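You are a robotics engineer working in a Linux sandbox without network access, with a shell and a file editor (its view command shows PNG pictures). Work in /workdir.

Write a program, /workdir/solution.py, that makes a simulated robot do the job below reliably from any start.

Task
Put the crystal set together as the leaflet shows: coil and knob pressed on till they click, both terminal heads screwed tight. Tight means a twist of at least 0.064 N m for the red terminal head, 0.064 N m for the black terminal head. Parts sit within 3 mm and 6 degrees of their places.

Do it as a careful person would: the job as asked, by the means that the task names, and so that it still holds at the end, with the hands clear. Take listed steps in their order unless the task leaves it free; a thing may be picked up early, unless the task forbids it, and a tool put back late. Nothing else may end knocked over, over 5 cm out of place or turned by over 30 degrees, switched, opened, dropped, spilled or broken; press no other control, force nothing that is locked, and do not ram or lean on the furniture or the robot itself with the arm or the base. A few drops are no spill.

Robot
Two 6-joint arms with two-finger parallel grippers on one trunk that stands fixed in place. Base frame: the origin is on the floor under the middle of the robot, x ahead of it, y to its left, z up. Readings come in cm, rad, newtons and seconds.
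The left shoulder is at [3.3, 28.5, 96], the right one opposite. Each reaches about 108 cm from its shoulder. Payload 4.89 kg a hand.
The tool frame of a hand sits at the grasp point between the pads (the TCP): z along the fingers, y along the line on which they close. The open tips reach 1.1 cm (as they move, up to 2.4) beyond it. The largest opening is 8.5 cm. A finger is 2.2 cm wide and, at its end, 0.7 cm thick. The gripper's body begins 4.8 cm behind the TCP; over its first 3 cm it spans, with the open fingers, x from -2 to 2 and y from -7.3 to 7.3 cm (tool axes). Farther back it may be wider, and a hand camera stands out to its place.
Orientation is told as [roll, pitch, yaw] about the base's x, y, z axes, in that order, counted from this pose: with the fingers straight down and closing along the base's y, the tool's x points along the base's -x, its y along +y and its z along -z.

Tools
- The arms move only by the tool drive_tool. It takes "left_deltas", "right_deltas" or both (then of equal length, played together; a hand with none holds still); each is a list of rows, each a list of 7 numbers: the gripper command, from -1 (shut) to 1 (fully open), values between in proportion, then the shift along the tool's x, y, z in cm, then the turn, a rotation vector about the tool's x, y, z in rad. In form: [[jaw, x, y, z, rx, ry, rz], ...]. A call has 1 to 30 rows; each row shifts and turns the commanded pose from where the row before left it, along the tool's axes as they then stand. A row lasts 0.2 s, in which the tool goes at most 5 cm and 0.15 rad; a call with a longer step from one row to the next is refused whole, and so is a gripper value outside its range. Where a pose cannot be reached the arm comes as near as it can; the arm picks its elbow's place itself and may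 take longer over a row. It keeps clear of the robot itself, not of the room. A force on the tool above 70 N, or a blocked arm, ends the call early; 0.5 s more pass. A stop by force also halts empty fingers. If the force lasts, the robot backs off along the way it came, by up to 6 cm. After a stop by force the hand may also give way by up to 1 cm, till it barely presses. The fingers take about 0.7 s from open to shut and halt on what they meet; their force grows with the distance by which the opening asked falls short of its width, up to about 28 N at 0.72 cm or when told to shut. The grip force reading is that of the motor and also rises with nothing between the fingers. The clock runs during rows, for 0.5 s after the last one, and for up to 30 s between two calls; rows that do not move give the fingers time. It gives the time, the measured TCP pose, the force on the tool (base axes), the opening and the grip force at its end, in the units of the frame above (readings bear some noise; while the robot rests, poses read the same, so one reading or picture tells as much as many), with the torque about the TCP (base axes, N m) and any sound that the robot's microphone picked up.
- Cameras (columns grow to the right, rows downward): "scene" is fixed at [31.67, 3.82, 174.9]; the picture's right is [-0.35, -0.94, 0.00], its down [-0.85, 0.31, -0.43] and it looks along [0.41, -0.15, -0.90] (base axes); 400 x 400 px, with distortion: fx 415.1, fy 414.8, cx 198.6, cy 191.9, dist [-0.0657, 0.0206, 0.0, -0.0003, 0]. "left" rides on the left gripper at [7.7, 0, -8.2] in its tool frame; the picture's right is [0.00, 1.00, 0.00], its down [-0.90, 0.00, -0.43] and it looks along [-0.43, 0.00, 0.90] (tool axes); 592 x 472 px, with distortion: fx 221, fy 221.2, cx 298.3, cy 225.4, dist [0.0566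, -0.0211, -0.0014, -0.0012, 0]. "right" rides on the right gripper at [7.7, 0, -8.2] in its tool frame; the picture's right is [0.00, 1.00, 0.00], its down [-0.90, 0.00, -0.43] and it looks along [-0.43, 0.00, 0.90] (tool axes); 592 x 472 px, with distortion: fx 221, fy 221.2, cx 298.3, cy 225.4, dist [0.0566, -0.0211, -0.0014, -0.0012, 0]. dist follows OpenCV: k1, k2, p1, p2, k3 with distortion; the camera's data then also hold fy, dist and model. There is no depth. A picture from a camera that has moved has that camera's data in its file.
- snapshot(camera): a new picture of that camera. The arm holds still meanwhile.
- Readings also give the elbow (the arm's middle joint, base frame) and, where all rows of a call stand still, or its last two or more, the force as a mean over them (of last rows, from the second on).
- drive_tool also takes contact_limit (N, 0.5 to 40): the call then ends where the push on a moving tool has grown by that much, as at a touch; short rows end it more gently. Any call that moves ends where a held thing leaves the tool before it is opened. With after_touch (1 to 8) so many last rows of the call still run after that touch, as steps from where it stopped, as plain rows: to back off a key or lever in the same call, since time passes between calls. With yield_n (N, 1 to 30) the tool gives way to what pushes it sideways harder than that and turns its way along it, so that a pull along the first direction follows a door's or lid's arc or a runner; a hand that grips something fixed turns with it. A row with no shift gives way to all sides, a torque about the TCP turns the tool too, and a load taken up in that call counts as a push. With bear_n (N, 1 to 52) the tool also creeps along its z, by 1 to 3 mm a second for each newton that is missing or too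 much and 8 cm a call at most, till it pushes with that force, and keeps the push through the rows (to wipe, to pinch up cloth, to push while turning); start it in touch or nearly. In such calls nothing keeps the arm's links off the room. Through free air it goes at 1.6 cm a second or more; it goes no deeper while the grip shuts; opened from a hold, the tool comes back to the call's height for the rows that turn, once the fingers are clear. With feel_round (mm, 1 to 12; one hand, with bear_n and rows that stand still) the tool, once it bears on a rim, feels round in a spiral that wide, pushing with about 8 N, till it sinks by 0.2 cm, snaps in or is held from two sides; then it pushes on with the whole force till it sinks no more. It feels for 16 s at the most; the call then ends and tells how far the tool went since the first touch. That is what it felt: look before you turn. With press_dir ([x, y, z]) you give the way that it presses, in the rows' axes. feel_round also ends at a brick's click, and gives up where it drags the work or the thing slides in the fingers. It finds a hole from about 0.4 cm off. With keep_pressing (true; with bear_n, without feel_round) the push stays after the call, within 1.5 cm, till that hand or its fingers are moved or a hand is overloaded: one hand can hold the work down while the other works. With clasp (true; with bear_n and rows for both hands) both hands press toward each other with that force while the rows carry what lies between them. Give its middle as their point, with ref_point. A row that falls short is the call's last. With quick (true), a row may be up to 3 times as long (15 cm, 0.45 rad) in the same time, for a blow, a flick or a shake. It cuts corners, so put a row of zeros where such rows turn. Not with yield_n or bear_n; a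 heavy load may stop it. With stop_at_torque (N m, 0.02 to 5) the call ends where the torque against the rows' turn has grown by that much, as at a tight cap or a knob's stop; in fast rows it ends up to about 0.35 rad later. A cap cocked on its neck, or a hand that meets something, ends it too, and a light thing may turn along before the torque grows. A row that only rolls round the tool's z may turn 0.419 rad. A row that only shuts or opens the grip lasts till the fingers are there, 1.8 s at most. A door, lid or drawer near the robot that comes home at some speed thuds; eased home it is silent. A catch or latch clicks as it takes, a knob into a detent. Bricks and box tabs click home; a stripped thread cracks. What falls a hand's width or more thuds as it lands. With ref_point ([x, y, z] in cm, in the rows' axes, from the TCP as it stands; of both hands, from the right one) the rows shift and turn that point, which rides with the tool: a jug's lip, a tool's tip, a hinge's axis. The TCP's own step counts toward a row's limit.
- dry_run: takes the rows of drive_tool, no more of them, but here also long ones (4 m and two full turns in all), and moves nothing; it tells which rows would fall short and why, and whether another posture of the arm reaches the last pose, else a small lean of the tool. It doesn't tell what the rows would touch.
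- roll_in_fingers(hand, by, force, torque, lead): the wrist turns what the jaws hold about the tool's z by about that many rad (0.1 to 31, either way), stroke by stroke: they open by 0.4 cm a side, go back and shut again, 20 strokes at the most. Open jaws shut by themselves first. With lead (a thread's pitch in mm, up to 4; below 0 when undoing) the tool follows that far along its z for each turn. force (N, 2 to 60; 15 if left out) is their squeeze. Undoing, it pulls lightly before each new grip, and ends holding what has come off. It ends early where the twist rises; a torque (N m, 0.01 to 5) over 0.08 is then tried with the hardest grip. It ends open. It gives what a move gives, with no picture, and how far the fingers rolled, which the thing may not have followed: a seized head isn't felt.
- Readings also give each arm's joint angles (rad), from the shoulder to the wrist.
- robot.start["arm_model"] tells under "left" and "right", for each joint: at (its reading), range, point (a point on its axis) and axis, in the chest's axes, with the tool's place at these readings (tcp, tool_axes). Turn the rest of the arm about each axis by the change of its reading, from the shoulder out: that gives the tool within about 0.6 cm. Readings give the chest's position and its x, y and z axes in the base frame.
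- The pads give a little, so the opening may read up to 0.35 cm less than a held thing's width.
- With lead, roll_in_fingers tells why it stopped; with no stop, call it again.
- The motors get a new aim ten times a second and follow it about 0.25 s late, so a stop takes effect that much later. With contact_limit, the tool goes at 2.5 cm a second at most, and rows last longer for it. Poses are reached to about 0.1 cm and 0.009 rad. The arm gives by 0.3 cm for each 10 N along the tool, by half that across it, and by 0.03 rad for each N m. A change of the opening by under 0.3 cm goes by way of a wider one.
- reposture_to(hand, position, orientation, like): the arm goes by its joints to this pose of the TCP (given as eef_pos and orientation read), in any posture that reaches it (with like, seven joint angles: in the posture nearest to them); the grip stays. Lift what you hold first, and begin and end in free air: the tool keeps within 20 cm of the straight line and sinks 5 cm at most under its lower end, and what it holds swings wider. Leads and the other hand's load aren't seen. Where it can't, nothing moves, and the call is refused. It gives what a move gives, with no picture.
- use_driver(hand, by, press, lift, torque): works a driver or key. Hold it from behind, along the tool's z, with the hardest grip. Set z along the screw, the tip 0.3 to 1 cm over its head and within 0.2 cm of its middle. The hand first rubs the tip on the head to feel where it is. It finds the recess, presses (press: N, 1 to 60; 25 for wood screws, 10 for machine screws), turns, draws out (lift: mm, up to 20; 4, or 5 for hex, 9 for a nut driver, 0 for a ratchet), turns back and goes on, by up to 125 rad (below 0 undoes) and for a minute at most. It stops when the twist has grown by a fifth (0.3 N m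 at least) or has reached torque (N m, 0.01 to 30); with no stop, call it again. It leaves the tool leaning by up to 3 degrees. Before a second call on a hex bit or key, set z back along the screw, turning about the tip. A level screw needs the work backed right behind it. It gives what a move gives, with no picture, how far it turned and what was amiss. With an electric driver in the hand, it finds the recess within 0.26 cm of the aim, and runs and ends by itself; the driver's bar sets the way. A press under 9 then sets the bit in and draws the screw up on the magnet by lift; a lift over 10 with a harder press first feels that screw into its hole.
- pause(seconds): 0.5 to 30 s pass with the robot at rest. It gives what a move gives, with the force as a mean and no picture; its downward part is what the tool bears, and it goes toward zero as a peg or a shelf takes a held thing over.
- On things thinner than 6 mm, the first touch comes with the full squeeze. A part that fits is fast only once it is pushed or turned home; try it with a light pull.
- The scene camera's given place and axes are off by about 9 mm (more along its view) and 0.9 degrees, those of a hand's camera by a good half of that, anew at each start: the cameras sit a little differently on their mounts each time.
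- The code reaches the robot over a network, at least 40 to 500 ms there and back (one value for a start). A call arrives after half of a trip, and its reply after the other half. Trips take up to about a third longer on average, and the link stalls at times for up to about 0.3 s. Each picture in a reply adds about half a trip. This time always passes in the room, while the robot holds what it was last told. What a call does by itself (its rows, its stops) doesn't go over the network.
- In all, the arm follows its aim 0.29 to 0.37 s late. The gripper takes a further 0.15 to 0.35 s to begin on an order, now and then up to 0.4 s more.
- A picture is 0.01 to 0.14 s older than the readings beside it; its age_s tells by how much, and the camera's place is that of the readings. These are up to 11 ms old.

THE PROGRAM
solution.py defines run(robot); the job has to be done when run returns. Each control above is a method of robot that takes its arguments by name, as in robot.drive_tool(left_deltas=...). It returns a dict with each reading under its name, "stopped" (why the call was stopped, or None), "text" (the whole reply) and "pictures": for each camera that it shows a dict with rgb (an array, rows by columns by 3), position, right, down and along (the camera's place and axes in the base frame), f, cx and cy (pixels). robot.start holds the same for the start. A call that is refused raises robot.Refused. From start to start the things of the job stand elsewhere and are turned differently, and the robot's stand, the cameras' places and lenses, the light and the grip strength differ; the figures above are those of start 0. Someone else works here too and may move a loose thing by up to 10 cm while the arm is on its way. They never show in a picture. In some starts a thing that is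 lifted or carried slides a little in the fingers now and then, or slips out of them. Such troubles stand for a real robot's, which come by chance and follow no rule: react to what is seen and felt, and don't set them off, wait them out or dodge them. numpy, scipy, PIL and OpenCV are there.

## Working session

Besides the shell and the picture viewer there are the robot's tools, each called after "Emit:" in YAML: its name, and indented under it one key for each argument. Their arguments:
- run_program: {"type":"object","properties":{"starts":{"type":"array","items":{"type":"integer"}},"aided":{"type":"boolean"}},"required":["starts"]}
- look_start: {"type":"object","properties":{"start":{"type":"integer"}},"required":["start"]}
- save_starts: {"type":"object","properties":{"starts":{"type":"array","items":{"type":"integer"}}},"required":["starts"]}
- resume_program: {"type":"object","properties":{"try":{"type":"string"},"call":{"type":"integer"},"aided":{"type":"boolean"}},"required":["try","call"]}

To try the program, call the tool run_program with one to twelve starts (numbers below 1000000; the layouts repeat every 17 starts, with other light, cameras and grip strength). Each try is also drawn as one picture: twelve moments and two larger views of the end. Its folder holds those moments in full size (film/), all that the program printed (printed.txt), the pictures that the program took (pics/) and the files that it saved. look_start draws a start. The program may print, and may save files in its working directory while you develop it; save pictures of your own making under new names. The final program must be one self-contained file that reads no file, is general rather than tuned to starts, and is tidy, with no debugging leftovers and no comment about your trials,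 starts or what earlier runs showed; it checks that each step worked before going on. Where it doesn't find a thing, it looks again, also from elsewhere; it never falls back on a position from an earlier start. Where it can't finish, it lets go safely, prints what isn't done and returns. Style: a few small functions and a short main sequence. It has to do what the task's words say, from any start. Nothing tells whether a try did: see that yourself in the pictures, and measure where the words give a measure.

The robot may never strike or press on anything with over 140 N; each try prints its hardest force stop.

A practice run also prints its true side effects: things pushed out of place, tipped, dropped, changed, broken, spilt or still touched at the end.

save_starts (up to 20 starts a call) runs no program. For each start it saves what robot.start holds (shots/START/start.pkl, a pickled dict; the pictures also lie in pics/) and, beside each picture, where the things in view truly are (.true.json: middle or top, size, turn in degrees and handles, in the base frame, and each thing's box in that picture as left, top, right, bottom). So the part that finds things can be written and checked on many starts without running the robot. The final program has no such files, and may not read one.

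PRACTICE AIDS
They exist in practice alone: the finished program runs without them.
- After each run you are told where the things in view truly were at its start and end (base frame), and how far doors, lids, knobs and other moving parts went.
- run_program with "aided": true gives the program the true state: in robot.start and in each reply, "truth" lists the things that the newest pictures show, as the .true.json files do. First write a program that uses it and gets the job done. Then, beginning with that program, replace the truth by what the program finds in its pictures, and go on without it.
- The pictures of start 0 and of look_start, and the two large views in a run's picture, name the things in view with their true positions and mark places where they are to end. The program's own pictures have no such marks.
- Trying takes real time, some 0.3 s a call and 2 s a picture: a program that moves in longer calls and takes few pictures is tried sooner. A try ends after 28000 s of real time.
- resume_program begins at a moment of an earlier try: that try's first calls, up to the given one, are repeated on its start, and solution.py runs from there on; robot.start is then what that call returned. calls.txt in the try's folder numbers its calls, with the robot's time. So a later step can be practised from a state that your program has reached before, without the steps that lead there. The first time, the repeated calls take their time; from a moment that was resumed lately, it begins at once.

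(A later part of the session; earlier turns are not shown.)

Emit:
run_program:
  starts: [306,307,309,311,313,315,316,318,319,320,321,322]

```text
start 306: the program ran to its end; ended at 618 s after 306 calls; force stops 0; side effects: none; picture: runs/025_start306/film.png
truly, at the start (base frame, cm): crystal set middle [79.4, 5.5, 78.3], turned 33.0 degrees; crystal cup middle [60.1, 13.5, 76.3], turned -116.0 degrees; glass tube middle [63.1, -14.1, 76.0], turned -86.0 degrees; whisker cap middle [67.4, 13.5, 78.0], turned -44.0 degrees; green ring coil middle [93.1, -10.3, 79.8], turned -44.0 degrees; cream skirted knob middle [87.0, -12.3, 76.1], turned -109.0 degrees; red terminal head middle [52.0, 0.7, 75.9], turned -41.0 degrees; black terminal head middle [61.7, 16.7, 75.9], turned 88.0 degrees; blue t-shirt middle [48.4, 32.6, 78.8]; wash basket middle [47.4, 30.4, 76.5], turned -135.0 degrees
truly, at the end (base frame, cm): crystal set middle [79.4, 5.4, 78.3], turned 32.0 degrees; crystal cup middle [74.0, 4.2, 80.9], turned -129.0 degrees; glass tube middle [74.0, 4.2, 81.9], turned -112.0 degrees; whisker cap middle [73.9, 4.3, 84.2], turned -58.0 degrees; green ring coil middle [80.5, 10.7, 84.3], turned 32.0 degrees; cream skirted knob middle [81.5, 3.5, 81.3], turned -107.0 degrees; red terminal head middle [76.0, -1.9, 81.2], turned -48.0 degrees; black terminal head middle [87.5, 5.4, 81.2], turned 16.0 degrees; blue t-shirt middle [48.4, 32.6, 78.8]; wash basket middle [47.4, 30.4, 76.5], turned -135.0 degrees
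The crystal set is put together.

start 307: the program ran to its end; ended at 842 s after 367 calls; force stops 0; side effects: none; picture: runs/025_start307/film.png
truly, at the start (base frame, cm): crystal set middle [87.8, 15.3, 78.3], turned 129.0 degrees; crystal cup middle [56.9, 6.9, 75.2], turned -150.0 degrees; glass tube middle [58.3, 17.3, 77.1], turned 170.0 degrees; whisker cap middle [71.8, 23.7, 78.0], turned -45.0 degrees; green ring coil middle [97.2, -0.4, 79.8], turned -45.0 degrees; cream skirted knob middle [78.4, -11.7, 76.1], turned -161.0 degrees; red terminal head middle [78.0, 7.8, 75.9], turned 109.0 degrees; black terminal head middle [81.2, 3.5, 75.9], turned 62.0 degrees; blue t-shirt middle [51.9, 43.2, 78.8]; wash basket middle [50.9, 41.0, 76.5], turned -135.0 degrees; yellow duster middle [73.6, 58.5, 75.8]; crystal set leaflet middle [96.9, 36.7, 87.3], turned -46.0 degrees; teal job board middle [81.3, 8.5, 75.8], turned -45.0 degrees
truly, at the end (base frame, cm): crystal set middle [87.5, 15.3, 78.3], turned 128.0 degrees; crystal cup middle [89.2, 10.1, 80.9], turned -22.0 degrees; glass tube middle [89.2, 10.1, 81.9], turned 164.0 degrees; whisker cap middle [89.2, 10.1, 84.2], turned -52.0 degrees; green ring coil middle [82.2, 16.0, 84.3], turned -52.0 degrees; cream skirted knob middle [89.2, 17.7, 81.3], turned -138.0 degrees; red terminal head middle [95.1, 12.6, 81.2], turned 57.0 degrees; black terminal head middle [86.9, 23.4, 81.2], turned 46.0 degrees; blue t-shirt middle [51.9, 43.2, 78.8]; wash basket middle [50.9, 41.0, 76.5], turned -135.0 degrees
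The crystal set is put together.

start 309: the program ran to its end; ended at 824 s after 384 calls; force stops 0; side effects: none; picture: runs/025_start309/film.png
truly, at the start (base frame, cm): crystal set middle [77.7, 9.3, 78.3], turned -102.0 degrees; crystal cup middle [61.9, -4.0, 75.2], turned -72.0 degrees; glass tube middle [54.2, 12.2, 77.1], turned 5.0 degrees; whisker cap middle [64.7, 23.7, 78.0], turned -45.0 degrees; green ring coil middle [90.2, -0.4, 79.8], turned -45.0 degrees; cream skirted knob middle [68.7, -7.8, 76.1], turned 180.0 degrees; red terminal head middle [76.3, -12.1, 75.9], turned 44.0 degrees; black terminal head middle [48.8, 19.2, 75.9], turned 176.0 degrees; blue t-shirt middle [44.9, 43.2, 78.8]; crystal set leaflet middle [97.9, 31.7, 87.3], turned -31.0 degrees; wash basket middle [43.8, 41.0, 76.5], turned -135.0 degrees; teal job board middle [74.2, 8.5, 75.8], turned -45.0 degrees; yellow duster middle [66.5, 58.5, 75.8]
truly, at the end (base frame, cm): crystal set middle [77.5, 9.5, 78.3], turned -102.0 degrees; crystal cup middle [80.4, 14.3, 80.9], turned -84.0 degrees; glass tube middle [80.4, 14.3, 81.9], turned -7.0 degrees; whisker cap middle [80.4, 14.3, 84.2], turned -57.0 degrees; green ring coil middle [80.5, 5.1, 84.3], turned -102.0 degrees; cream skirted knob middle [74.6, 9.3, 81.3], turned -158.0 degrees; red terminal head middle [74.7, 17.1, 81.2], turned 101.0 degrees; black terminal head middle [71.8, 3.8, 81.2], turned 64.0 degrees; blue t-shirt middle [44.9, 43.2, 78.8]; wash basket middle [43.8, 41.0, 76.5], turned -135.0 degrees
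Trying again: stopped in row 1 (right hand): the held thing left the tool; the commanded pose is now the measured one.
Trying again: the red terminal head has been moved.
The crystal set is put together.

start 311: the program ran to its end; ended at 1194 s after 523 calls; force stops 0; side effects: none; picture: runs/025_start311/film.png
truly, at the start (base frame, cm): crystal set middle [90.8, 10.5, 78.3], turned 115.0 degrees; crystal cup middle [75.9, -8.1, 76.3], turned 129.0 degrees; glass tube middle [69.7, 10.2, 77.1], turned -35.0 degrees; whisker cap middle [75.2, 20.2, 78.0], turned -45.0 degrees; green ring coil middle [100.7, -3.8, 79.8], turned -45.0 degrees; cream skirted knob middle [77.4, 2.7, 76.1], turned 17.0 degrees; red terminal head middle [81.7, -9.9, 75.9], turned -60.0 degrees; black terminal head middle [81.7, -18.1, 74.9], turned 139.0 degrees; blue t-shirt middle [55.5, 39.6, 78.8]; wash basket middle [54.4, 37.5, 76.5], turned -135.0 degrees; yellow duster middle [77.1, 55.0, 75.8]; teal job board middle [84.8, 5.0, 75.8], turned -45.0 degrees
truly, at the end (base frame, cm): crystal set middle [90.8, 10.6, 78.3], turned 114.0 degrees; glass tube middle [91.3, 5.1, 81.9], turned -71.0 degrees; whisker cap middle [91.2, 5.1, 84.2], turned -65.0 degrees; green ring coil middle [85.8, 12.5, 84.3], turned -66.0 degrees; cream skirted knob middle [93.0, 12.5, 81.3], turned 12.0 degrees; red terminal head middle [97.6, 6.2, 81.2], turned -50.0 degrees; black terminal head middle [92.0, 18.6, 81.2], turned -62.0 degrees; blue t-shirt middle [55.5, 39.6, 78.8]; wash basket middle [54.4, 37.5, 76.5], turned -135.0 degrees
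The crystal set is put together.

start 313: the program ran to its end; ended at 856 s after 410 calls; force stops 0; side effects: none; picture: runs/025_start313/film.png
truly, at the start (base frame, cm): crystal set middle [89.0, 8.9, 78.3], turned 25.0 degrees; crystal cup middle [80.7, -1.5, 76.3], turned -128.0 degrees; glass tube middle [58.8, 13.8, 77.1], turned -31.0 degrees; whisker cap middle [75.3, 20.2, 78.0], turned -45.0 degrees; green ring coil middle [100.8, -3.9, 79.8], turned -45.0 degrees; cream skirted knob middle [65.7, 1.2, 76.1], turned -77.0 degrees; red terminal head middle [92.2, -17.7, 75.9], turned -133.0 degrees; black terminal head middle [84.5, 24.4, 75.9], turned -168.0 degrees; blue t-shirt middle [55.5, 39.6, 78.8]; wash basket middle [54.4, 37.5, 76.5], turned -135.0 degrees
truly, at the end (base frame, cm): crystal set middle [88.7, 9.0, 78.3], turned 25.0 degrees; glass tube middle [83.2, 8.4, 81.9], turned -52.0 degrees; whisker cap middle [83.2, 8.4, 84.2], turned -66.0 degrees; green ring coil middle [90.6, 14.0, 84.3], turned 25.0 degrees; cream skirted knob middle [90.6, 6.8, 81.3], turned -68.0 degrees; red terminal head middle [84.4, 2.1, 81.2], turned -93.0 degrees; black terminal head middle [96.7, 7.8, 81.2], turned 111.0 degrees; blue t-shirt middle [55.5, 39.6, 78.8]; wash basket middle [54.4, 37.5, 76.5], turned -135.0 degrees
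Trying again: the red terminal head has been moved.
The crystal set is put together.

start 315: the program ran to its end; ended at 853 s after 412 calls; force stops 0; side effects: none; picture: runs/025_start315/film.png
truly, at the start (base frame, cm): crystal set middle [80.6, 0.0, 78.3], turned 64.0 degrees; crystal cup middle [59.1, -9.8, 75.3], turned -151.0 degrees; glass tube middle [67.8, -13.9, 77.1], turned -100.0 degrees; whisker cap middle [66.9, 12.7, 78.0], turned -47.0 degrees; green ring coil middle [91.8, -12.0, 79.8], turned -47.0 degrees; cream skirted knob middle [73.9, -22.2, 76.1], turned -111.0 degrees; red terminal head middle [51.5, 0.4, 75.9], turned -66.0 degrees; black terminal head middle [95.3, -5.5, 75.9], turned 82.0 degrees; blue t-shirt middle [48.4, 32.6, 78.8]; wash basket middle [47.4, 30.4, 76.5], turned -135.0 degrees; teal job board middle [76.1, -2.8, 75.8], turned -47.0 degrees; yellow duster middle [70.0, 47.9, 75.8]
truly, at the end (base frame, cm): crystal set middle [80.5, -0.1, 78.3], turned 64.0 degrees; crystal cup middle [76.5, -3.9, 80.9], turned -7.0 degrees; glass tube middle [76.5, -3.9, 81.9], turned -95.0 degrees; whisker cap middle [76.4, -3.9, 84.2], turned -57.0 degrees; green ring coil middle [78.7, 5.0, 84.3], turned 64.0 degrees; cream skirted knob middle [83.3, -0.6, 81.3], turned -62.0 degrees; red terminal head middle [81.4, -8.1, 81.2], turned -76.0 degrees; black terminal head middle [87.4, 4.1, 81.2], turned 58.0 degrees; blue t-shirt middle [48.4, 32.6, 78.8]; wash basket middle [47.4, 30.4, 76.5], turned -135.0 degrees
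Trying again: the crystal cup is not where it was expected.
Trying again: no hand can take the crystal cup.
The crystal set is put together.

start 316: the program ran to its end; ended at 711 s after 333 calls; force stops 0; side effects: none; picture: runs/025_start316/film.png
truly, at the start (base frame, cm): crystal set middle [56.7, -42.8, 78.3], turned 99.0 degrees; crystal cup middle [40.9, -42.6, 76.3], turned 11.0 degrees; glass tube middle [34.4, -50.6, 77.1], turned 114.0 degrees; whisker cap middle [52.5, -27.9, 78.0], turned -90.0 degrees; green ring coil middle [53.7, -62.9, 79.8], turned -90.0 degrees; cream skirted knob middle [30.6, -42.4, 75.7], turned 76.0 degrees; red terminal head middle [58.8, -23.2, 75.9], turned 179.0 degrees; black terminal head middle [33.0, -63.3, 75.9], turned 77.0 degrees; blue t-shirt middle [52.2, -1.2, 78.8]; wash basket middle [50.0, -2.0, 76.5], turned 180.0 degrees; yellow duster middle [78.4, -5.7, 75.8]; folded blue t-shirt middle [48.4, -91.4, 76.9], turned -89.0 degrees; folded blue t-shirt middle [50.1, -90.9, 74.9], turned -91.0 degrees
truly, at the end (base frame, cm): crystal set middle [56.7, -42.7, 78.3], turned 99.0 degrees; crystal cup middle [55.8, -48.1, 80.9], turned 19.0 degrees; glass tube middle [55.8, -48.1, 81.9], turned 166.0 degrees; whisker cap middle [55.8, -48.1, 84.2], turned -111.0 degrees; green ring coil middle [52.4, -39.5, 84.3], turned -81.0 degrees; cream skirted knob middle [59.4, -41.5, 81.3], turned -8.0 degrees; red terminal head middle [62.1, -48.8, 81.2], turned 162.0 degrees; black terminal head middle [60.1, -35.3, 81.2], turned 135.0 degrees; teal job board middle [48.6, -45.4, 75.8], turned -90.0 degrees
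The crystal set is put together.

start 318: the program ran to its end; ended at 784 s after 354 calls; force stops 0; side effects: none; picture: runs/025_start318/film.png
truly, at the start (base frame, cm): crystal set middle [75.7, 2.8, 78.3], turned -45.0 degrees; crystal cup middle [52.0, -1.6, 75.2], turned 9.0 degrees; glass tube middle [69.0, 20.8, 77.1], turned 66.0 degrees; whisker cap middle [64.7, 16.6, 78.0], turned -45.0 degrees; green ring coil middle [90.2, -7.4, 79.8], turned -45.0 degrees; cream skirted knob middle [72.1, -10.4, 76.1], turned -51.0 degrees; red terminal head middle [62.6, -15.1, 74.8], turned -47.0 degrees; black terminal head middle [77.0, 18.9, 75.9], turned -157.0 degrees; blue t-shirt middle [44.9, 36.1, 78.8]; wash basket middle [43.8, 33.9, 76.5], turned -135.0 degrees; teal job board middle [74.2, 1.4, 75.8], turned -45.0 degrees
truly, at the end (base frame, cm): crystal set middle [75.6, 3.0, 78.3], turned -46.0 degrees; crystal cup middle [73.2, 7.9, 80.9], turned -52.0 degrees; glass tube middle [73.2, 7.9, 81.9], turned 80.0 degrees; whisker cap middle [73.2, 7.9, 84.2], turned -46.0 degrees; green ring coil middle [81.0, 2.9, 84.3], turned -46.0 degrees; cream skirted knob middle [74.2, 0.4, 81.3], turned -70.0 degrees; red terminal head middle [67.7, 4.7, 81.2], turned 107.0 degrees; black terminal head middle [77.2, -5.0, 81.2], turned 173.0 degrees; blue t-shirt middle [44.9, 36.1, 78.8]; wash basket middle [43.8, 33.9, 76.5], turned -135.0 degrees
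The crystal set is put together.

start 319: the program ran to its end; ended at 744 s after 354 calls; force stops 0; side effects: none; picture: runs/025_start319/film.png
truly, at the start (base frame, cm): crystal set middle [78.6, 16.1, 78.3], turned 84.0 degrees; crystal cup middle [65.2, -1.6, 76.3], turned 29.0 degrees; glass tube middle [61.2, 9.2, 77.1], turned 102.0 degrees; whisker cap middle [64.7, 23.7, 78.0], turned -45.0 degrees; green ring coil middle [90.2, -0.4, 79.8], turned -45.0 degrees; cream skirted knob middle [77.1, -11.4, 76.1], turned 135.0 degrees; red terminal head middle [84.8, -0.1, 75.9], turned -114.0 degrees; black terminal head middle [58.2, -1.1, 74.8], turned -78.0 degrees; blue t-shirt middle [44.9, 43.2, 78.8]; wash basket middle [43.8, 41.0, 76.5], turned -135.0 degrees; teal job board middle [74.2, 8.5, 75.8], turned -45.0 degrees; yellow duster middle [66.5, 58.5, 75.8]
truly, at the end (base frame, cm): crystal set middle [78.3, 16.0, 78.3], turned 82.0 degrees; crystal cup middle [75.8, 11.1, 80.9], turned 51.0 degrees; glass tube middle [75.7, 11.1, 81.9], turned 125.0 degrees; whisker cap middle [75.7, 11.1, 84.2], turned -52.0 degrees; green ring coil middle [75.1, 20.3, 84.3], turned 82.0 degrees; cream skirted knob middle [81.2, 16.4, 81.3], turned 157.0 degrees; red terminal head middle [81.7, 8.7, 81.2], turned -108.0 degrees; black terminal head middle [83.6, 22.1, 81.2], turned -86.0 degrees; blue t-shirt middle [44.9, 43.2, 78.8]; wash basket middle [43.8, 41.0, 76.5], turned -135.0 degrees
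The crystal set is put together.

start 320: the program ran to its end; ended at 1086 s after 475 calls; force stops 0; side effects: none; picture: runs/025_start320/film.png
truly, at the start (base frame, cm): crystal set middle [90.3, 8.7, 78.3], turned 91.0 degrees; crystal cup middle [83.9, -17.8, 76.3], turned 128.0 degrees; glass tube middle [56.7, 13.1, 77.1], turned -101.0 degrees; whisker cap middle [74.2, 19.6, 78.0], turned -47.0 degrees; green ring coil middle [98.9, -5.1, 79.8], turned -47.0 degrees; cream skirted knob middle [92.4, -16.3, 76.1], turned -167.0 degrees; red terminal head middle [73.1, 25.1, 75.9], turned 24.0 degrees; black terminal head middle [61.9, 9.8, 75.9], turned 76.0 degrees; blue t-shirt middle [55.5, 39.6, 78.8]; wash basket middle [54.4, 37.5, 76.5], turned -135.0 degrees; teal job board middle [83.3, 4.2, 75.8], turned -47.0 degrees
truly, at the end (base frame, cm): crystal set middle [90.1, 8.8, 78.3], turned 89.0 degrees; crystal cup middle [88.2, 3.6, 80.9], turned 143.0 degrees; glass tube middle [88.1, 3.6, 81.9], turned -177.0 degrees; whisker cap middle [88.0, 3.6, 84.2], turned -61.0 degrees; green ring coil middle [86.4, 12.7, 84.3], turned -91.0 degrees; cream skirted knob middle [92.9, 9.6, 81.3], turned -152.0 degrees; red terminal head middle [94.3, 1.9, 81.2], turned 84.0 degrees; black terminal head middle [94.7, 15.5, 81.2], turned 93.0 degrees; blue t-shirt middle [55.5, 39.6, 78.8]; wash basket middle [54.4, 37.5, 76.5], turned -135.0 degrees
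The crystal set is put together.

start 321: the program ran to its end; ended at 882 s after 371 calls; force stops 0; side effects: none; picture: runs/025_start321/film.png
truly, at the start (base frame, cm): crystal set middle [86.0, 13.4, 78.3], turned -131.0 degrees; crystal cup middle [77.1, -0.1, 76.3], turned 21.0 degrees; glass tube middle [66.6, 35.6, 77.1], turned -135.0 degrees; whisker cap middle [68.2, 27.2, 78.0], turned -45.0 degrees; green ring coil middle [93.7, 3.2, 79.8], turned -45.0 degrees; cream skirted knob middle [72.1, -7.5, 75.7], turned -71.0 degrees; red terminal head middle [88.2, 1.1, 75.9], turned -167.0 degrees; black terminal head middle [64.8, 14.9, 75.9], turned -27.0 degrees; blue t-shirt middle [48.4, 46.7, 78.8]; wash basket middle [47.4, 44.5, 76.5], turned -135.0 degrees
truly, at the end (base frame, cm): crystal set middle [85.8, 13.4, 78.3], turned -130.0 degrees; crystal cup middle [90.6, 16.3, 80.9], turned -4.0 degrees; glass tube middle [90.5, 16.3, 81.9], turned 111.0 degrees; whisker cap middle [90.5, 16.3, 84.2], turned -56.0 degrees; green ring coil middle [86.3, 8.1, 84.3], turned 50.0 degrees; cream skirted knob middle [83.2, 14.7, 81.3], turned -38.0 degrees; red terminal head middle [86.9, 21.5, 81.2], turned -158.0 degrees; black terminal head middle [78.0, 11.1, 81.2], turned -20.0 degrees; blue t-shirt middle [48.4, 46.7, 78.8]; wash basket middle [47.4, 44.5, 76.5], turned -135.0 degrees
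Trying again: the red terminal head has been moved.
The crystal set is put together.

start 322: the program ran to its end; ended at 714 s after 351 calls; force stops 0; side effects: none; picture: runs/025_start322/film.png
truly, at the start (base frame, cm): crystal set middle [74.6, -13.5, 78.3], turned -134.0 degrees; crystal cup middle [52.9, -3.8, 76.3], turned -174.0 degrees; glass tube middle [79.2, 10.6, 77.1], turned -155.0 degrees; whisker cap middle [68.5, 6.9, 78.0], turned -44.0 degrees; green ring coil middle [94.4, -16.6, 79.8], turned -44.0 degrees; cream skirted knob middle [87.9, -20.3, 76.1], turned -27.0 degrees; red terminal head middle [86.2, -32.2, 75.9], turned -162.0 degrees; black terminal head middle [94.8, -3.2, 75.9], turned 67.0 degrees; blue t-shirt middle [48.4, 25.5, 78.8]; wash basket middle [47.4, 23.3, 76.5], turned -135.0 degrees; teal job board middle [78.3, -8.1, 75.8], turned -44.0 degrees
truly, at the end (base frame, cm): crystal set middle [74.5, -13.5, 78.3], turned -134.0 degrees; crystal cup middle [79.4, -11.0, 80.9], turned 166.0 degrees; glass tube middle [79.4, -11.0, 81.9], turned 160.0 degrees; whisker cap middle [79.3, -10.9, 84.2], turned -62.0 degrees; green ring coil middle [74.6, -18.9, 84.3], turned 46.0 degrees; cream skirted knob middle [72.0, -12.1, 81.3], turned -12.0 degrees; red terminal head middle [76.1, -5.5, 81.2], turned -130.0 degrees; black terminal head middle [66.6, -15.3, 81.2], turned 53.0 degrees; blue t-shirt middle [48.4, 25.5, 78.8]
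Trying again: stopped in row 1 (right hand): the held thing left the tool; the commanded pose is now the measured one.
The crystal set is put together.
```

```bash
cd /workdir; cat my/ends.py; cat my/last.py; cat my/cupcheck.py; ls runs/025_start306; cat runs/025_start306/printed.txt | head
```

```text
"""stdin: one line per start: start bx by yaw, then x y z of cup tube cap coil knob red black, coil yaw"""
import sys,numpy as np
H=dict(cup=(-5.2,1.8,80.9),tube=(-5.2,1.8,81.9),cap=(-5.2,1.8,84.2),coil=(3.78,3.8,84.3),knob=(.8,-2.8,81.3),red=(-6.8,-4.4,81.2),black=(6.8,-4.4,81.2))
for l in sys.stdin:
    v=np.array(l.split(),float); a=np.radians(v[3]); R=np.array([[np.cos(a),-np.sin(a)],[np.sin(a),np.cos(a)]]); o=[]
    for (n,h),p in zip(H.items(),v[4:25].reshape(7,3)): o.append(f'{n} {10*np.linalg.norm(np.r_[R.T@(p[:2]-v[1:3]),p[2]]-h):.1f}')
    print(int(v[0]),*o,'mm; coil turn',(v[25]-v[3]+90)%180-90)
import glob,sys,cv2,numpy as np
ims=[]
for d in sorted(glob.glob('/workdir/runs/'+sys.argv[1]+'_*')):
    f=sorted(glob.glob(d+'/pics/*.png'),key=lambda s:int(s.split('/')[-1].split('_')[0]))[-1]
    im=cv2.resize(cv2.imread(f)[130:430,130:470],None,fx=1.3,fy=1.3,interpolation=cv2.INTER_CUBIC); cv2.putText(im,d.split('start')[1],(5,25),0,.8,(0,255,255),2); ims.append(im)
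while len(ims)%4: ims.append(ims[0]*0)
cv2.imwrite('/workdir/my/v.png',np.vstack([np.hstack(ims[i:i+4]) for i in range(0,len(ims),4)]))
"""stdin: start x y (true cup at the end). Crops the first two close views aimed at the seated cup."""
exec(open('/workdir/my/rec.py').read())
import glob,json
ims=[]
for l in sys.stdin:
    s,x,y=l.split(); c=np.array([float(x),float(y),80.9]); n=0
    for f in sorted(glob.glob(f'/workdir/runs/{sys.argv[1]}_start{s}/pics/*.json'),key=lambda s:int(s.split('/')[-1].split('_')[0])):
        j=json.load(open(f)); j['position']=j.get('position',j.get('pos'))
        v=View(dict(j,rgb=cv2.imread(f[:-4]+'png')[...,::-1].copy()),np.zeros(6))
        if 'scene' in f: continue
        d=unit(v.tool.R@np.array([-.3,0,1]))
        if np.linalg.norm(v.camera.p+19*d-c)<1.0:
            im=crop(v,c[None]+99,c,50,150); cv2.putText(im,s,(2,14),0,.5,(255,255,0),1); ims.append(im); n+=1
            if n==2: break
save(ims,8)
calls.txt
film
film.png
pics
printed.txt
solution.py
The crystal set is put together.
```

```bash
cd /workdir; python3 my/ends.py <<'E'
306 79.4 5.4 32  74.0 4.2 80.9 74.0 4.2 81.9 73.9 4.3 84.2 80.5 10.7 84.3 81.5 3.5 81.3 76.0 -1.9 81.2 87.5 5.4 81.2 32
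307 87.5 15.3 128 89.2 10.1 80.9 89.2 10.1 81.9 89.2 10.1 84.2 82.2 16.0 84.3 89.2 17.7 81.3 95.1 12.6 81.2 86.9 23.4 81.2 -52
309 77.5 9.5 -102 80.4 14.3 80.9 80.4 14.3 81.9 80.4 14.3 84.2 80.5 5.1 84.3 74.6 9.3 81.3 74.7 17.1 81.2 71.8 3.8 81.2 -102
311 90.8 10.6 114 91.3 5.1 80.9 91.3 5.1 81.9 91.2 5.1 84.2 85.8 12.5 84.3 93.0 12.5 81.3 97.6 6.2 81.2 92.0 18.6 81.2 -66
313 88.7 9.0 25 83.2 8.4 80.9 83.2 8.4 81.9 83.2 8.4 84.2 90.6 14.0 84.3 90.6 6.8 81.3 84.4 2.1 81.2 96.7 7.8 81.2 25
315 80.5 -0.1 64 76.5 -3.9 80.9 76.5 -3.9 81.9 76.4 -3.9 84.2 78.7 5.0 84.3 83.3 -0.6 81.3 81.4 -8.1 81.2 87.4 4.1 81.2 64
316 56.7 -42.7 99 55.8 -48.1 80.9 55.8 -48.1 81.9 55.8 -48.1 84.2 52.4 -39.5 84.3 59.4 -41.5 81.3 62.1 -48.8 81.2 60.1 -35.3 81.2 -81
318 75.6 3.0 -46 73.2 7.9 80.9 73.2 7.9 81.9 73.2 7.9 84.2 81.0 2.9 84.3 74.2 0.4 81.3 67.7 4.7 81.2 77.2 -5.0 81.2 -46
319 78.3 16.0 82 75.8 11.1 80.9 75.7 11.1 81.9 75.7 11.1 84.2 75.1 20.3 84.3 81.2 16.4 81.3 81.7 8.7 81.2 83.6 22.1 81.2 82
320 90.1 8.8 89 88.2 3.6 80.9 88.1 3.6 81.9 88.0 3.6 84.2 86.4 12.7 84.3 92.9 9.6 81.3 94.3 1.9 81.2 94.7 15.5 81.2 -91
321 85.8 13.4 -130 90.6 16.3 80.9 90.5 16.3 81.9 90.5 16.3 84.2 86.3 8.1 84.3 83.2 14.7 81.3 86.9 21.5 81.2 78.0 11.1 81.2 50
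322 74.5 -13.5 -134 79.4 -11.0 80.9 79.4 -11.0 81.9 79.3 -10.9 84.2 74.6 -18.9 84.3 72.0 -12.1 81.3 76.1 -5.5 81.2 66.6 -15.3 81.2 46
E
python3 my/last.py 025; cp my/v.png my/v2.png
python3 my/cupcheck.py 025 <<'E'
306 74.0 4.2
307 89.2 10.1
309 80.4 14.3
311 91.3 5.1
313 83.2 8.4
315 76.5 -3.9
316 55.8 -48.1
318 73.2 7.9
319 75.8 11.1
320 88.2 3.6
321 90.6 16.3
322 79.4 -11.0
E
```

```text
306 cup 0.5 tube 0.5 cap 1.9 coil 1.2 knob 0.8 red 0.5 black 1.3 mm; coil turn 0.0
307 cup 0.8 tube 0.8 cap 0.8 coil 0.6 knob 0.5 red 0.7 black 1.2 mm; coil turn 0.0
309 cup 1.1 tube 1.1 cap 1.1 coil 1.1 knob 0.1 red 1.0 black 0.4 mm; coil turn 0.0
311 cup 0.3 tube 0.3 cap 0.7 coil 0.1 knob 0.4 red 0.3 black 0.5 mm; coil turn 0.0
313 cup 0.4 tube 0.4 cap 0.4 coil 0.9 knob 0.1 red 0.4 black 0.9 mm; coil turn 0.0
315 cup 1.3 tube 1.3 cap 2.2 coil 0.6 knob 0.7 red 0.8 black 0.4 mm; coil turn 0.0
316 cup 0.7 tube 0.7 cap 0.7 coil 0.8 knob 0.7 red 0.7 black 1.2 mm; coil turn 0.0
318 cup 1.2 tube 1.2 cap 1.2 coil 0.5 knob 1.0 red 1.4 black 0.7 mm; coil turn 0.0
319 cup 0.1 tube 0.9 cap 0.9 coil 0.5 knob 0.2 red 0.5 black 0.2 mm; coil turn 0.0
320 cup 0.3 tube 1.1 cap 2.1 coil 0.6 knob 0.5 red 0.8 black 0.8 mm; coil turn 0.0
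321 cup 1.1 tube 0.8 cap 0.8 coil 0.4 knob 1.3 red 1.2 black 1.0 mm; coil turn 0.0
322 cup 0.1 tube 0.1 cap 1.5 coil 0.4 knob 0.8 red 0.7 black 0.4 mm; coil turn 0.0
```

View /workdir/my/v2.png

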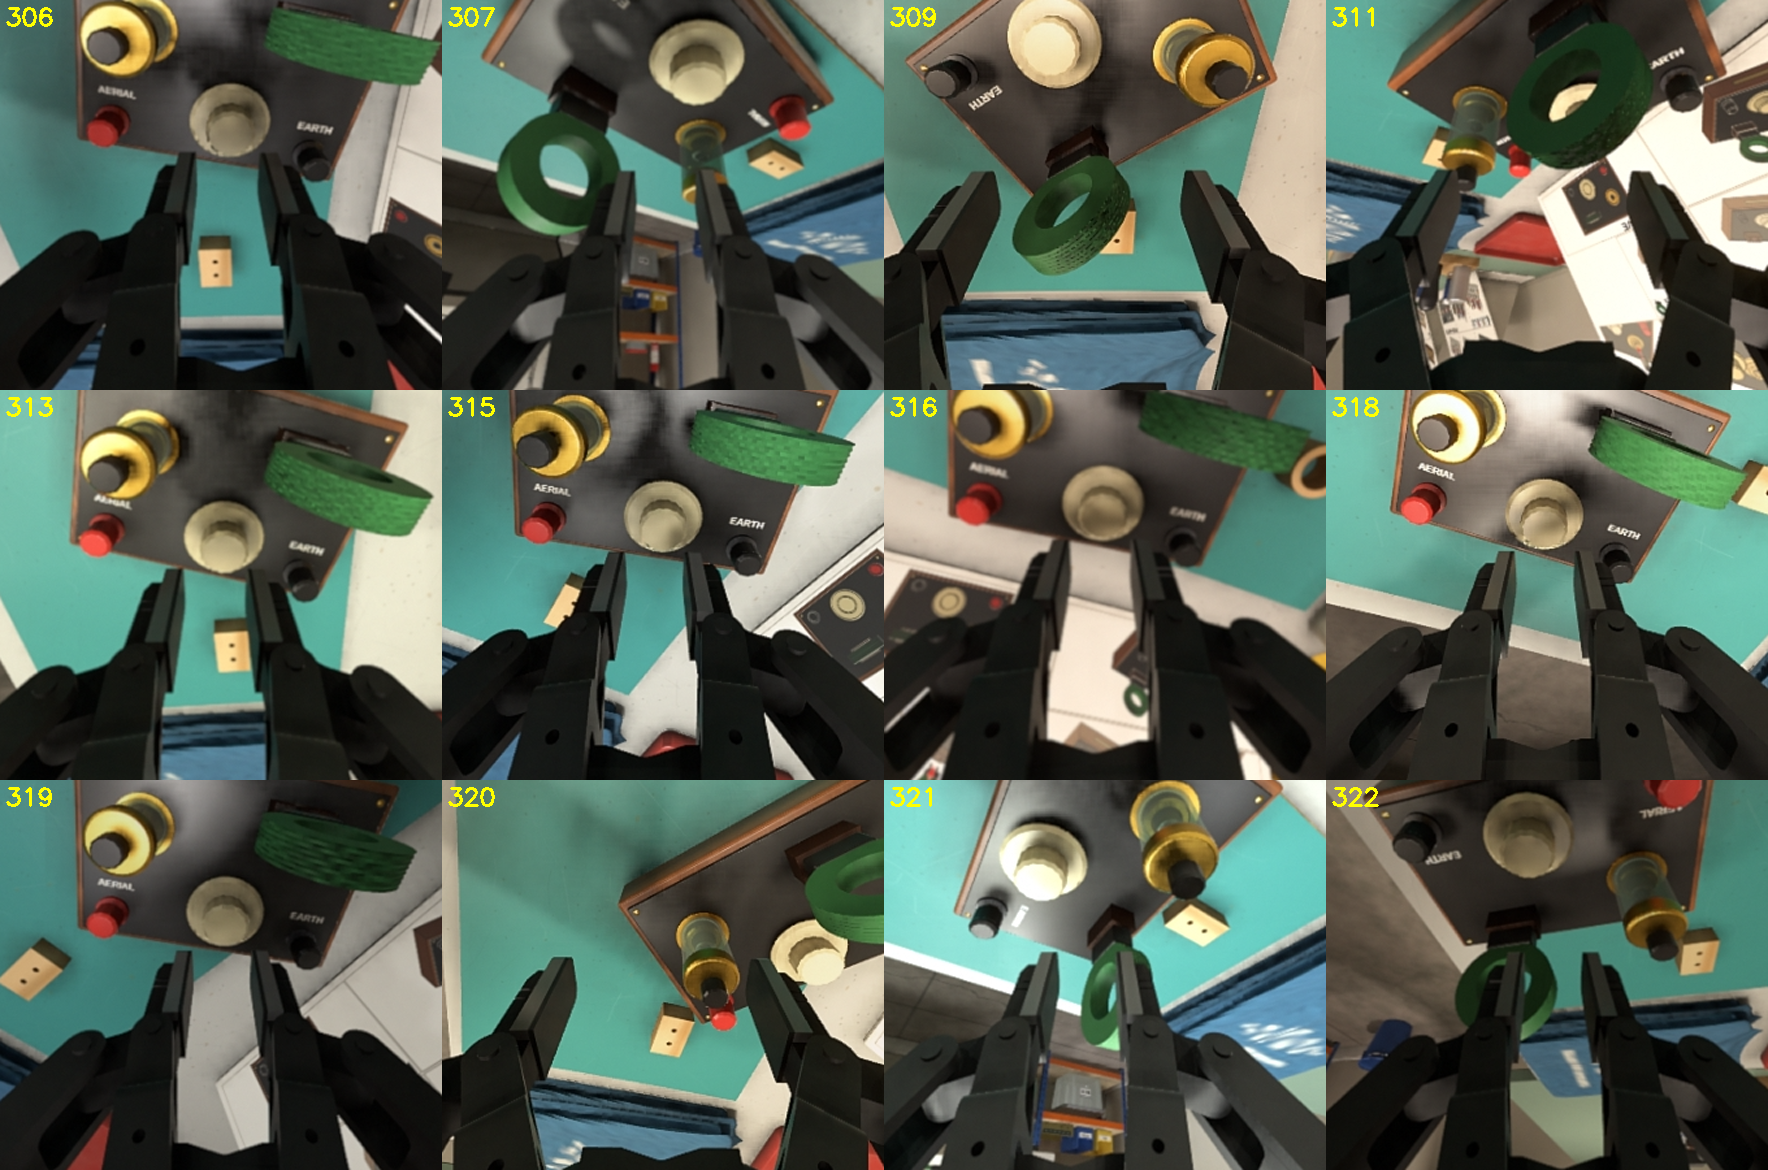

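View /workdir/my/v.png

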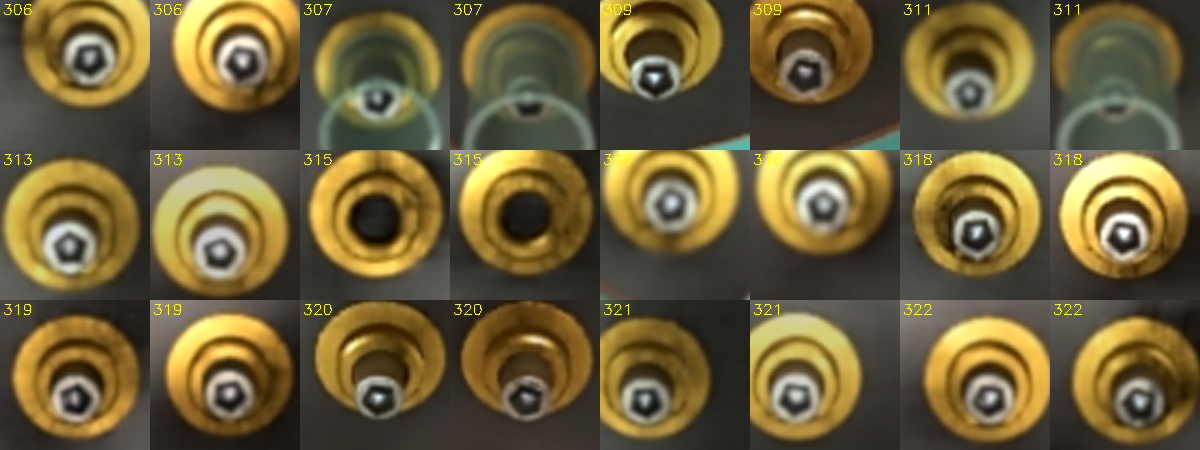

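```bash
cd /workdir; sed -e 's/if n==2: break/if n==8: break/' my/cupcheck.py > /tmp/cc.py; python3 /tmp/cc.py 025 <<'E'
315 76.5 -3.9
E
cat my/kit.py my/find.py
```

```text
# ---------------------------------------------------------------- the kit

TABLE_Z, BOARD_Z, PANEL_Z = 74.0, 75.1, 79.6
BOARD_HALF, BASE_HALF = np.array([28.0, 16.5]), np.array([9.5, 6.8])
SEAT, RED_POST, BLACK_POST, SHAFT, SOCKET = (-5.2, 1.8), (-6.8, -4.4), (6.8, -4.4), (0.8, -2.8), (3.78, 3.8)
BOARD = Shape(marks=[rectangle(*BOARD_HALF, BOARD_Z)])
BASE = Shape(marks=[
    rectangle(*BASE_HALF, 79.15), rectangle(8.9, 6.2, PANEL_Z), rectangle(1.77, 0.98, 81.4, *SOCKET),
    ring(1.9, 79.9, *SEAT), ring(1.14, 80.6, *SEAT), ring(0.82, 80.6, *SEAT),
    ring(1.1, 80.0, *RED_POST), ring(1.1, 80.0, *BLACK_POST), ring(0.62, 80.27, *SHAFT),
    ring(0.23, 81.4, SOCKET[0] - 0.95, SOCKET[1]), ring(0.23, 81.4, SOCKET[0] + 0.95, SOCKET[1])])


@dataclass(eq=False)
class Part:
    """A loose part. Its frame has its origin at the foot and z pointing to the top."""
    name: str
    shape: Shape
    height: float
    rim: tuple              # radius and height of the circle by which it is sought
    colour: object          # test for its colour inside that circle
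    width: float            # between the fingers
    band: tuple             # the heights between which it may be held
    home: tuple             # its foot's place on the base when it is put on
    depth: float            # how far it slides into its seat
    click_force: float = 0  # the push that makes it click
    holder: tuple = ()      # its foot's place on the board, if it needs a holder to stand
    rests: tuple = (np.pi / 2,)   # the tilts at which it can be laid down on the way to standing it up


HEAD_SHAPE = Shape([(0.92, 0), (0.92, 1.42), (0.72, 1.63)], [ring(0.3, 0)])
PLUG_EDGES = np.vstack([rectangle(1.55, 0.67, z, y=-3.6) for z in (-0.74, 0.74)])
PIN_EDGES = np.vstack([segment((x, -4.3, 0), (x, -5.8, 0)) for x in (-1.15, -0.75, 0.75, 1.15)])
COIL_SHAPE = Shape([(2.98, -0.68), (2.98, 0.68)], [ring(1.68, -0.68), ring(1.68, 0.68), PLUG_EDGES[::2]],
                   frame=Pose([0, 0, 5.82], turn("x", np.pi / 2)))
PLUG_SHAPE = Shape(marks=[PLUG_EDGES, PIN_EDGES], frame=COIL_SHAPE.frame)
CAP_SHAPE = Shape([(0.05, 0), (0.05, 1.1), (1.2, 1.1), (1.2, 1.8), (1.6, 1.8), (1.6, 2.55), (0.65, 2.7), (0.65, 4.15)])
RED_HEAD = Part("red terminal head", HEAD_SHAPE, 1.6, (0.9, 1.4), tint(-20, 18, (0.25, 1)),
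                1.87, (0, 1.42), (*RED_POST, 80.9), 0.6)
BLACK_HEAD = Part("black terminal head", HEAD_SHAPE, 1.6, (0.9, 1.4), tint(0, 360, (0, 0.45), (0, 0.45)),
                  1.87, (0, 1.42), (*BLACK_POST, 80.9), 0.6)
KNOB = Part("knob", Shape([(2.6, 0), (2.6, 0.15), (1.5, 0.47), (1.5, 1.9)]), 2.0, (2.6, 0.15),
            tint(20, 100, (0, 0.6), (0.3, 1)), 3.0, (0.47, 1.9), (*SHAFT, 80.3), 1.0, click_force=14, rests=(0.7, 2.13))
CUP = Part("crystal cup", Shape([(0.68, 0), (0.68, 2.0), (0.39, 2.05), (0.1, 2.35)]), 2.35, (0.68, 2.0),
           tint(0, 360, (0, 0.35)), 1.4, (0, 2.0), (*SEAT, 79.7), 0.9)
TUBE = Part("glass tube", Shape([(1.55, 0), (1.55, 4.03)], [ring(1.3, 4.03)], glass=True), 4.0, (1.55, 4.03),
            tint(20, 230, (0, 0.7), (0.15, 1)), 3.09, (0, 4.0), (*SEAT, 79.9), 0.7)
CAP = Part("whisker cap", CAP_SHAPE, 4.2, (1.6, 2.5), tint(20, 65, (0.12, 1), (0.25, 1)),
           1.3, (2.7, 4.15), (*SEAT, 82.1), 0.7, holder=(-17.5, 4.1, 75.9), rests=(1.03, 2.11))
COIL = Part("coil", COIL_SHAPE, 8.8, (2.98, 0.0), tint(85, 140, (0.27, 1)),
            1.37, (7.5, 8.8), (*SOCKET, 79.9), 1.5, click_force=22, holder=(17.5, 5.15, 75.4))
HEADS, BRIMMED = (RED_HEAD, BLACK_HEAD), (KNOB, CAP)
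LEAFLET_ORDER = (RED_HEAD, BLACK_HEAD, KNOB, CUP, TUBE, CAP, COIL)
THREAD_LENGTH, THREAD_TURN, RING_WIDTH = 0.5, 42.0, 5.97


# ---------------------------------------------------------------- finding things

SLIDING = np.array([1.0, 1.0, 0.0, 0.0, 0.0, 0.1])
LOOSE = np.array([0.5, 0.5, 0.3, 0.3, 0.3, 0.3])
FINELY = (4, 3, 2, 2, 1.5, 1.5)
CELL = 0.15
TURNS = np.arange(24) * np.pi / 12


def best_overlay(evidence, points, template, yaws):
    """The most evidence that a template (a function of its own x and y) gathers, and its frame there."""
    reach = np.arange(-35, 36) * np.linalg.norm(points[0, 1] - points[0, 0])
    options = []
    for yaw in yaws:
        local = grid(reach, reach, 0) @ turn("z", yaw)
        kernel = template(local[..., 0], local[..., 1]).astype(np.float32)
        match = cv2.filter2D(evidence.astype(np.float32), -1, kernel, borderType=cv2.BORDER_CONSTANT)
        options.append((match.max(), Pose(points.reshape(-1, 3)[match.argmax()] * [1, 1, 0], turn("z", yaw))))
    return max(options, key=itemgetter(0))


def find_board(views):
    """The teal board's frame, with y pointing away from the robot; None if too little of it shows."""
    points = grid(np.arange(10.0, 130.0), np.arange(-90.0, 90.0), BOARD_Z)
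    teal = mean_over(views, points, TEAL) > 0.25
    area, board = best_overlay(teal, points, lambda x, y: (abs(x) < BOARD_HALF[0]) & (abs(y) < BOARD_HALF[1]),
                               np.arange(0, np.pi, 0.035))
    if area < 0.45 * 4 * BOARD_HALF.prod():
        return None
    return board if board.R[:, 1] @ board.p > 0 else board.turned(np.pi)


def base_template(x, y):
    """Where the base shows wood, brass or red (above 0), and where not."""
    rim = np.maximum(abs(x) - BASE_HALF[0], abs(y) - BASE_HALF[1]) + 0.2
    spots = (np.hypot(x - SEAT[0], y - SEAT[1]) < 2) | (np.hypot(x - RED_POST[0], y - RED_POST[1]) < 1.3)
    return np.where((abs(rim) < 0.6) | spots, 1.0, -0.3 * (rim < 2))


def find_base(views, board):
    """A rough frame for the base; None if it does not show."""
    points = grid(np.arange(-42, 42, 0.4), np.arange(-42, 42, 0.4), PANEL_Z) + board.p
    warm = (beyond(board, BOARD_HALF, points) < 4) * mean_over(views, points, tint(-20, 60, (0.4, 1), (0.15, 1)))
    score, base = best_overlay(warm, points, base_template, np.arange(0, 2 * np.pi, 0.06))
    return base if score > 40 else None


def fit_base(rough, views, cover, mount_freedom):
    """The base's pose and the mount of the views' camera that agree best with them, and how well."""
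    mount, options = views[0].mount.copy(), []
    for shift, turned in product(around(1.0), (0.0, -0.08, 0.08)):
        guess = rough.shifted(shift).turned(turned)
        base = fit(BASE, guess, views, SLIDING, (14, 10, 8, 6, 4, 3, 2, 1.5, 1.5), cover, mount_freedom)
        options.append((support(BASE, base, views, cover), base, views[0].mount.copy()))
        views[0].mount[:] = mount
    return max(options, key=itemgetter(0))


def around(distance):
    return distance * np.array([[0, 0, 0], [1, 0, 0], [0, 1, 0], [-1, 0, 0], [0, -1, 0]])


def beyond(frame, half, points):
    """How far points lie outside a rectangle, seen from above."""
    return (abs(frame.inverse().apply(points)[..., :2]) - half).max(-1)


def roundness(picture, radius):
    """For each cell of a plan view: how much of a circle round it is an edge, less what straight edges explain."""
    picture = np.log(picture + 30)
    dx, dy = (cv2.Sobel(picture, cv2.CV_32F, *order) / 8 for order in ((1, 0), (0, 1)))
    xx, xy, yy = (dx * dx).sum(2), (dx * dy).sum(2), (dy * dy).sum(2)
    total = one_sided = 0.0
    for angle in np.arange(8) * np.pi / 8:
        energy = ((xx - yy) * math.cos(2 * angle) + 2 * xy * math.sin(2 * angle)).clip(0)
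        edge = cv2.dilate(energy / (energy + 0.04 ** 2), np.ones((2, 2)))
        shift = np.round(radius / CELL * np.array([math.sin(angle), math.cos(angle)])).astype(int)
        both_sides = np.roll(edge, shift, (0, 1)) + np.roll(edge, -shift, (0, 1))
        total, one_sided = total + both_sides, one_sided + both_sides * np.complex64(np.exp(2j * angle))
    return (total - abs(one_sided)) / 16


class SearchArea:
    """Points on and round the board, seen from above, and what is known of each."""

    def __init__(self, board, base):
        local = grid(np.arange(-35, 35, CELL), np.arange(-25, 22, CELL), 0)
        self.base, self.points = base, board.apply(local)
        on_top = [beyond(base, BASE_HALF, self.points) < 0, beyond(board, BOARD_HALF, self.points) < 0]
        self.floor = np.select(on_top, [PANEL_Z, BOARD_Z], TABLE_Z)
        self.chance = (1.6 - 0.15 * (abs(local[..., :2]) - BOARD_HALF + [2.5, 0]).clip(0).sum(-1)).clip(0, 1)

    def likeness(self, part, views):
        """How much each point looks like the part standing there."""
        radius, height = part.rim[0], part.rim[1] + part.shape.frame.p[2]

        def measure(picture):
            share = cv2.blur(part.colour(picture).astype(np.float32), (int(1.4 * radius / CELL),) * 2)
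            return 2 * share if part is COIL else share * roundness(picture, radius)

        heat = 0.0
        for floor, weight in ((PANEL_Z, 0.5), (BOARD_Z, 1.0), (TABLE_Z, 1.0)):
            foot = part.holder[2] if part.holder and floor == BOARD_Z else floor
            heat = heat + weight * (self.floor == floor) * mean_over(views, self.points + UP * (foot + height), measure)
        return cv2.GaussianBlur(heat, (0, 0), 1)

    def novelty(self, part, views, earlier):
        """How plainly each point shows something, best in the part's colour, that the earlier survey did not."""
        points = self.points + UP * (self.floor + 0.8)[..., None]
        with_base = beyond(self.base, BASE_HALF, points)[..., None] < 2
        earlier_points = np.where(with_base, (earlier.base @ self.base.inverse()).apply(points), points)
        total, count = 0.0, 0
        for now, then in zip(views, earlier.views):
            pixels, earlier_pixels = now.project(points), then.project(earlier_points)
            picture, seen = now.colours(pixels), now.shows(pixels) & then.shows(earlier_pixels)
            backgrounds = cv2.blur(picture, (101, 1)), cv2.medianBlur(picture.astype(np.uint8), 61).astype(np.float32)
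            change = np.min([contrast(picture, other) for other in (then.colours(earlier_pixels), *backgrounds)], 0)
            total = total + seen * change ** 2 / (change ** 2 + 0.2 ** 2) * (0.5 + 0.5 * part.colour(picture))
            count = count + seen
        return total / np.maximum(count, 2)

    def spots(self, part, views, earlier, taken, seats):
        """The likeliest spots for the part outside the blocks that are taken, and the seats, each with its merit."""
        flat = self.points.reshape(-1, 3)
        free = distances(flat, taken).min(1).reshape(self.floor.shape) > 0.3 if taken else True
        heat = self.likeness(part, views)
        if earlier:
            heat += 1.2 * cv2.GaussianBlur(self.novelty(part, views, earlier) * free, (0, 0), 0.5 * part.rim[0] / CELL)
        heat *= self.chance
        peaks = np.flatnonzero((heat == ndimage.maximum_filter(heat, 15)) & free)
        at_seats = [np.linalg.norm(flat - seat.p, axis=1).argmin() for seat in seats]
        return [(heat.flat[i], flat[i]) for i in [*peaks[np.argsort(-heat.flat[peaks])][:7], *at_seats]]


def contrast(one, other):
    return cv2.blur(np.linalg.norm(np.log((one + 30) / (other + 30)), axis=-1), (3, 3))


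def body(part):
    """Points on the outside of a part, in its own frame."""
    return np.vstack([part.shape.frame.apply(part.shape.sharp[:, :3]), [0, 0, 0]])


def middle(part, pose):
    return pose.apply([0, 0, part.shape.frame.p[2] or part.height / 2])


def resting(part, spot, floor, R=np.eye(3)):
    """The part with these axes, its middle over the spot and its lowest point on the floor."""
    pose = Pose([0, 0, 0], R)
    return Pose([*(spot - middle(part, pose))[:2], floor - pose.apply(body(part))[:, 2].min()], R)


def colour_share(part, pose, views):
    """The share of the part's upper face that shows no other colour than its own."""
    radius, height = part.rim
    points = (pose @ part.shape.frame).apply(ring(0.75 * radius, 0.9 * height if pose.tilt < 3 else 0.0)[:, :3])
    return 1 - mean_over(views, points, lambda colours: ~part.colour(colours)).mean()


def brightness(views, pose, radius, height):
    return mean_over(views, pose.apply(ring(radius, height)[:, :3]), lambda colours: colours.max(-1)).mean()


def upturned(part, pose, views):
    """Whether the top of a standing head shows its dark bore, or that of the cup lacks the dark crystal."""
    if pose.tilt > 0.1:
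        return False
    if part is CUP:
        return brightness(views, pose, 0.25, 2.05) > 0.82 * brightness(views, pose, 0.55, 2.05)
    return part in HEADS and brightness(views, pose, 0.1, 1.6) < 0.72 * brightness(views, pose, 0.55, 1.6)


def best_fit(part, guesses, views, freedom, cover, roughly=(7, 5, 3)):
    """Fits each guessed pose, then the best ones more finely, then poses next to the very best."""
    def ranked(poses, windows):
        fits = [fit(part.shape, pose, views, freedom, windows, cover) for pose in poses]
        scored = [(support(part.shape, pose, views, cover), pose) for pose in fits]
        return sorted(scored, key=itemgetter(0), reverse=True)

    _, best = ranked([pose for _, pose in ranked(guesses, roughly)[:4]], FINELY[1:])[0]
    return ranked([best.shifted(shift) for shift in around(0.4)], FINELY)[0]


def standing_pose(part, footings, views, cover):
    """Score and pose of the part if it stands upright, or upside down, near one of these frames."""
    score, pose = best_fit(part, footings, views, SLIDING, cover)
    if upturned(part, pose, views):
        return best_fit(part, [resting(part, pose.p, pose.p[2], turn("x", np.pi))], views, SLIDING, cover)
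    return score, pose


def fallen_coil(spot, views, cover):
    """Score and pose of the coil: its ring is the space that all views show green; the plug is tried all round it."""
    steps, to_foot = np.arange(-7, 7, 0.3), COIL_SHAPE.frame.inverse()
    points = np.vstack([grid(steps, steps, z) for z in np.arange(TABLE_Z, 89, 0.3)]) + spot * [1, 1, 0]
    votes = sum(mean_over([view], points, COIL.colour) for view in views)
    green = points[votes >= np.sort(votes, None)[-400]]
    axes = np.linalg.eigh(np.cov(green.T))[1][:, ::-1]
    _, pose = best_fit(COIL, [Pose(green.mean(0), axes * np.linalg.det(axes)) @ to_foot], views, LOOSE, cover)
    poses = [(pose @ COIL_SHAPE.frame).turned(angle) @ to_foot for angle in np.arange(0, 2 * np.pi, 0.04)]
    pose = max(poses, key=lambda one: support(PLUG_SHAPE, one, views, [*cover, (COIL_SHAPE, one)]))
    return support(COIL_SHAPE, pose, views, cover), pose


def tumbled_fit(part, spot, floors, views, cover):
    """The best fit from all the ways in which the part may lean or lie, round the spot and then round the find."""
    def guesses(centre, yaws):
        tilts = (0.3, 0.75, 1.2, np.pi / 2) + ((2.1, 3.0) if part in BRIMMED else ())
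        return [resting(part, centre, floor, turn("z", yaw) @ turn("x", tilt))
                for floor, tilt, yaw in product(floors, tilts, yaws)]

    _, pose = best_fit(part, guesses(spot, TURNS[::2]), views, LOOSE, cover, (12, 9, 7, 5, 3))
    return best_fit(part, [pose] + guesses(middle(part, pose), TURNS[1::2]), views, LOOSE, cover)


def fallen_pose(part, spot, floors, views, cover, last):
    """Score and pose of the part if it leans or lies near the spot. One that was last known to lie is sought so."""
    if part is COIL:
        return fallen_coil(spot, views, cover)
    if abs(last.tilt - np.pi / 2) < 0.01 and part not in BRIMMED:
        score, pose = best_fit(part, [last], views, LOOSE, cover)
    else:
        score, pose = tumbled_fit(part, spot, floors, views, cover)
    if part is CUP and pose.tilt > 1:
        both_ways = pose, pose @ Pose(UP * CUP.band[1], turn("x", np.pi))
        pose = min(both_ways, key=lambda one: brightness(views, one, 0.25, 2.15))
    level = turn("z", math.atan2(pose.R[0, 2], -pose.R[1, 2]))
    if abs(pose.tilt - np.pi / 2) > 0.2 or part in BRIMMED:
        return score, Pose(pose.p, level @ turn("x", pose.tilt))
    lying = [resting(part, middle(part, pose), floor, level @ turn("x", np.pi / 2)) for floor in floors]
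    return score, min(lying, key=lambda one: abs(one.p[2] - pose.p[2]))


def nearest_views(views, point, count=4):
    """The views that show the point, or else those nearest to it."""
    by_distance = sorted(views, key=lambda view: np.linalg.norm(view.camera.p - point))
    return sorted(by_distance, key=lambda view: not view.shows(view.project(point)))[:count]
```

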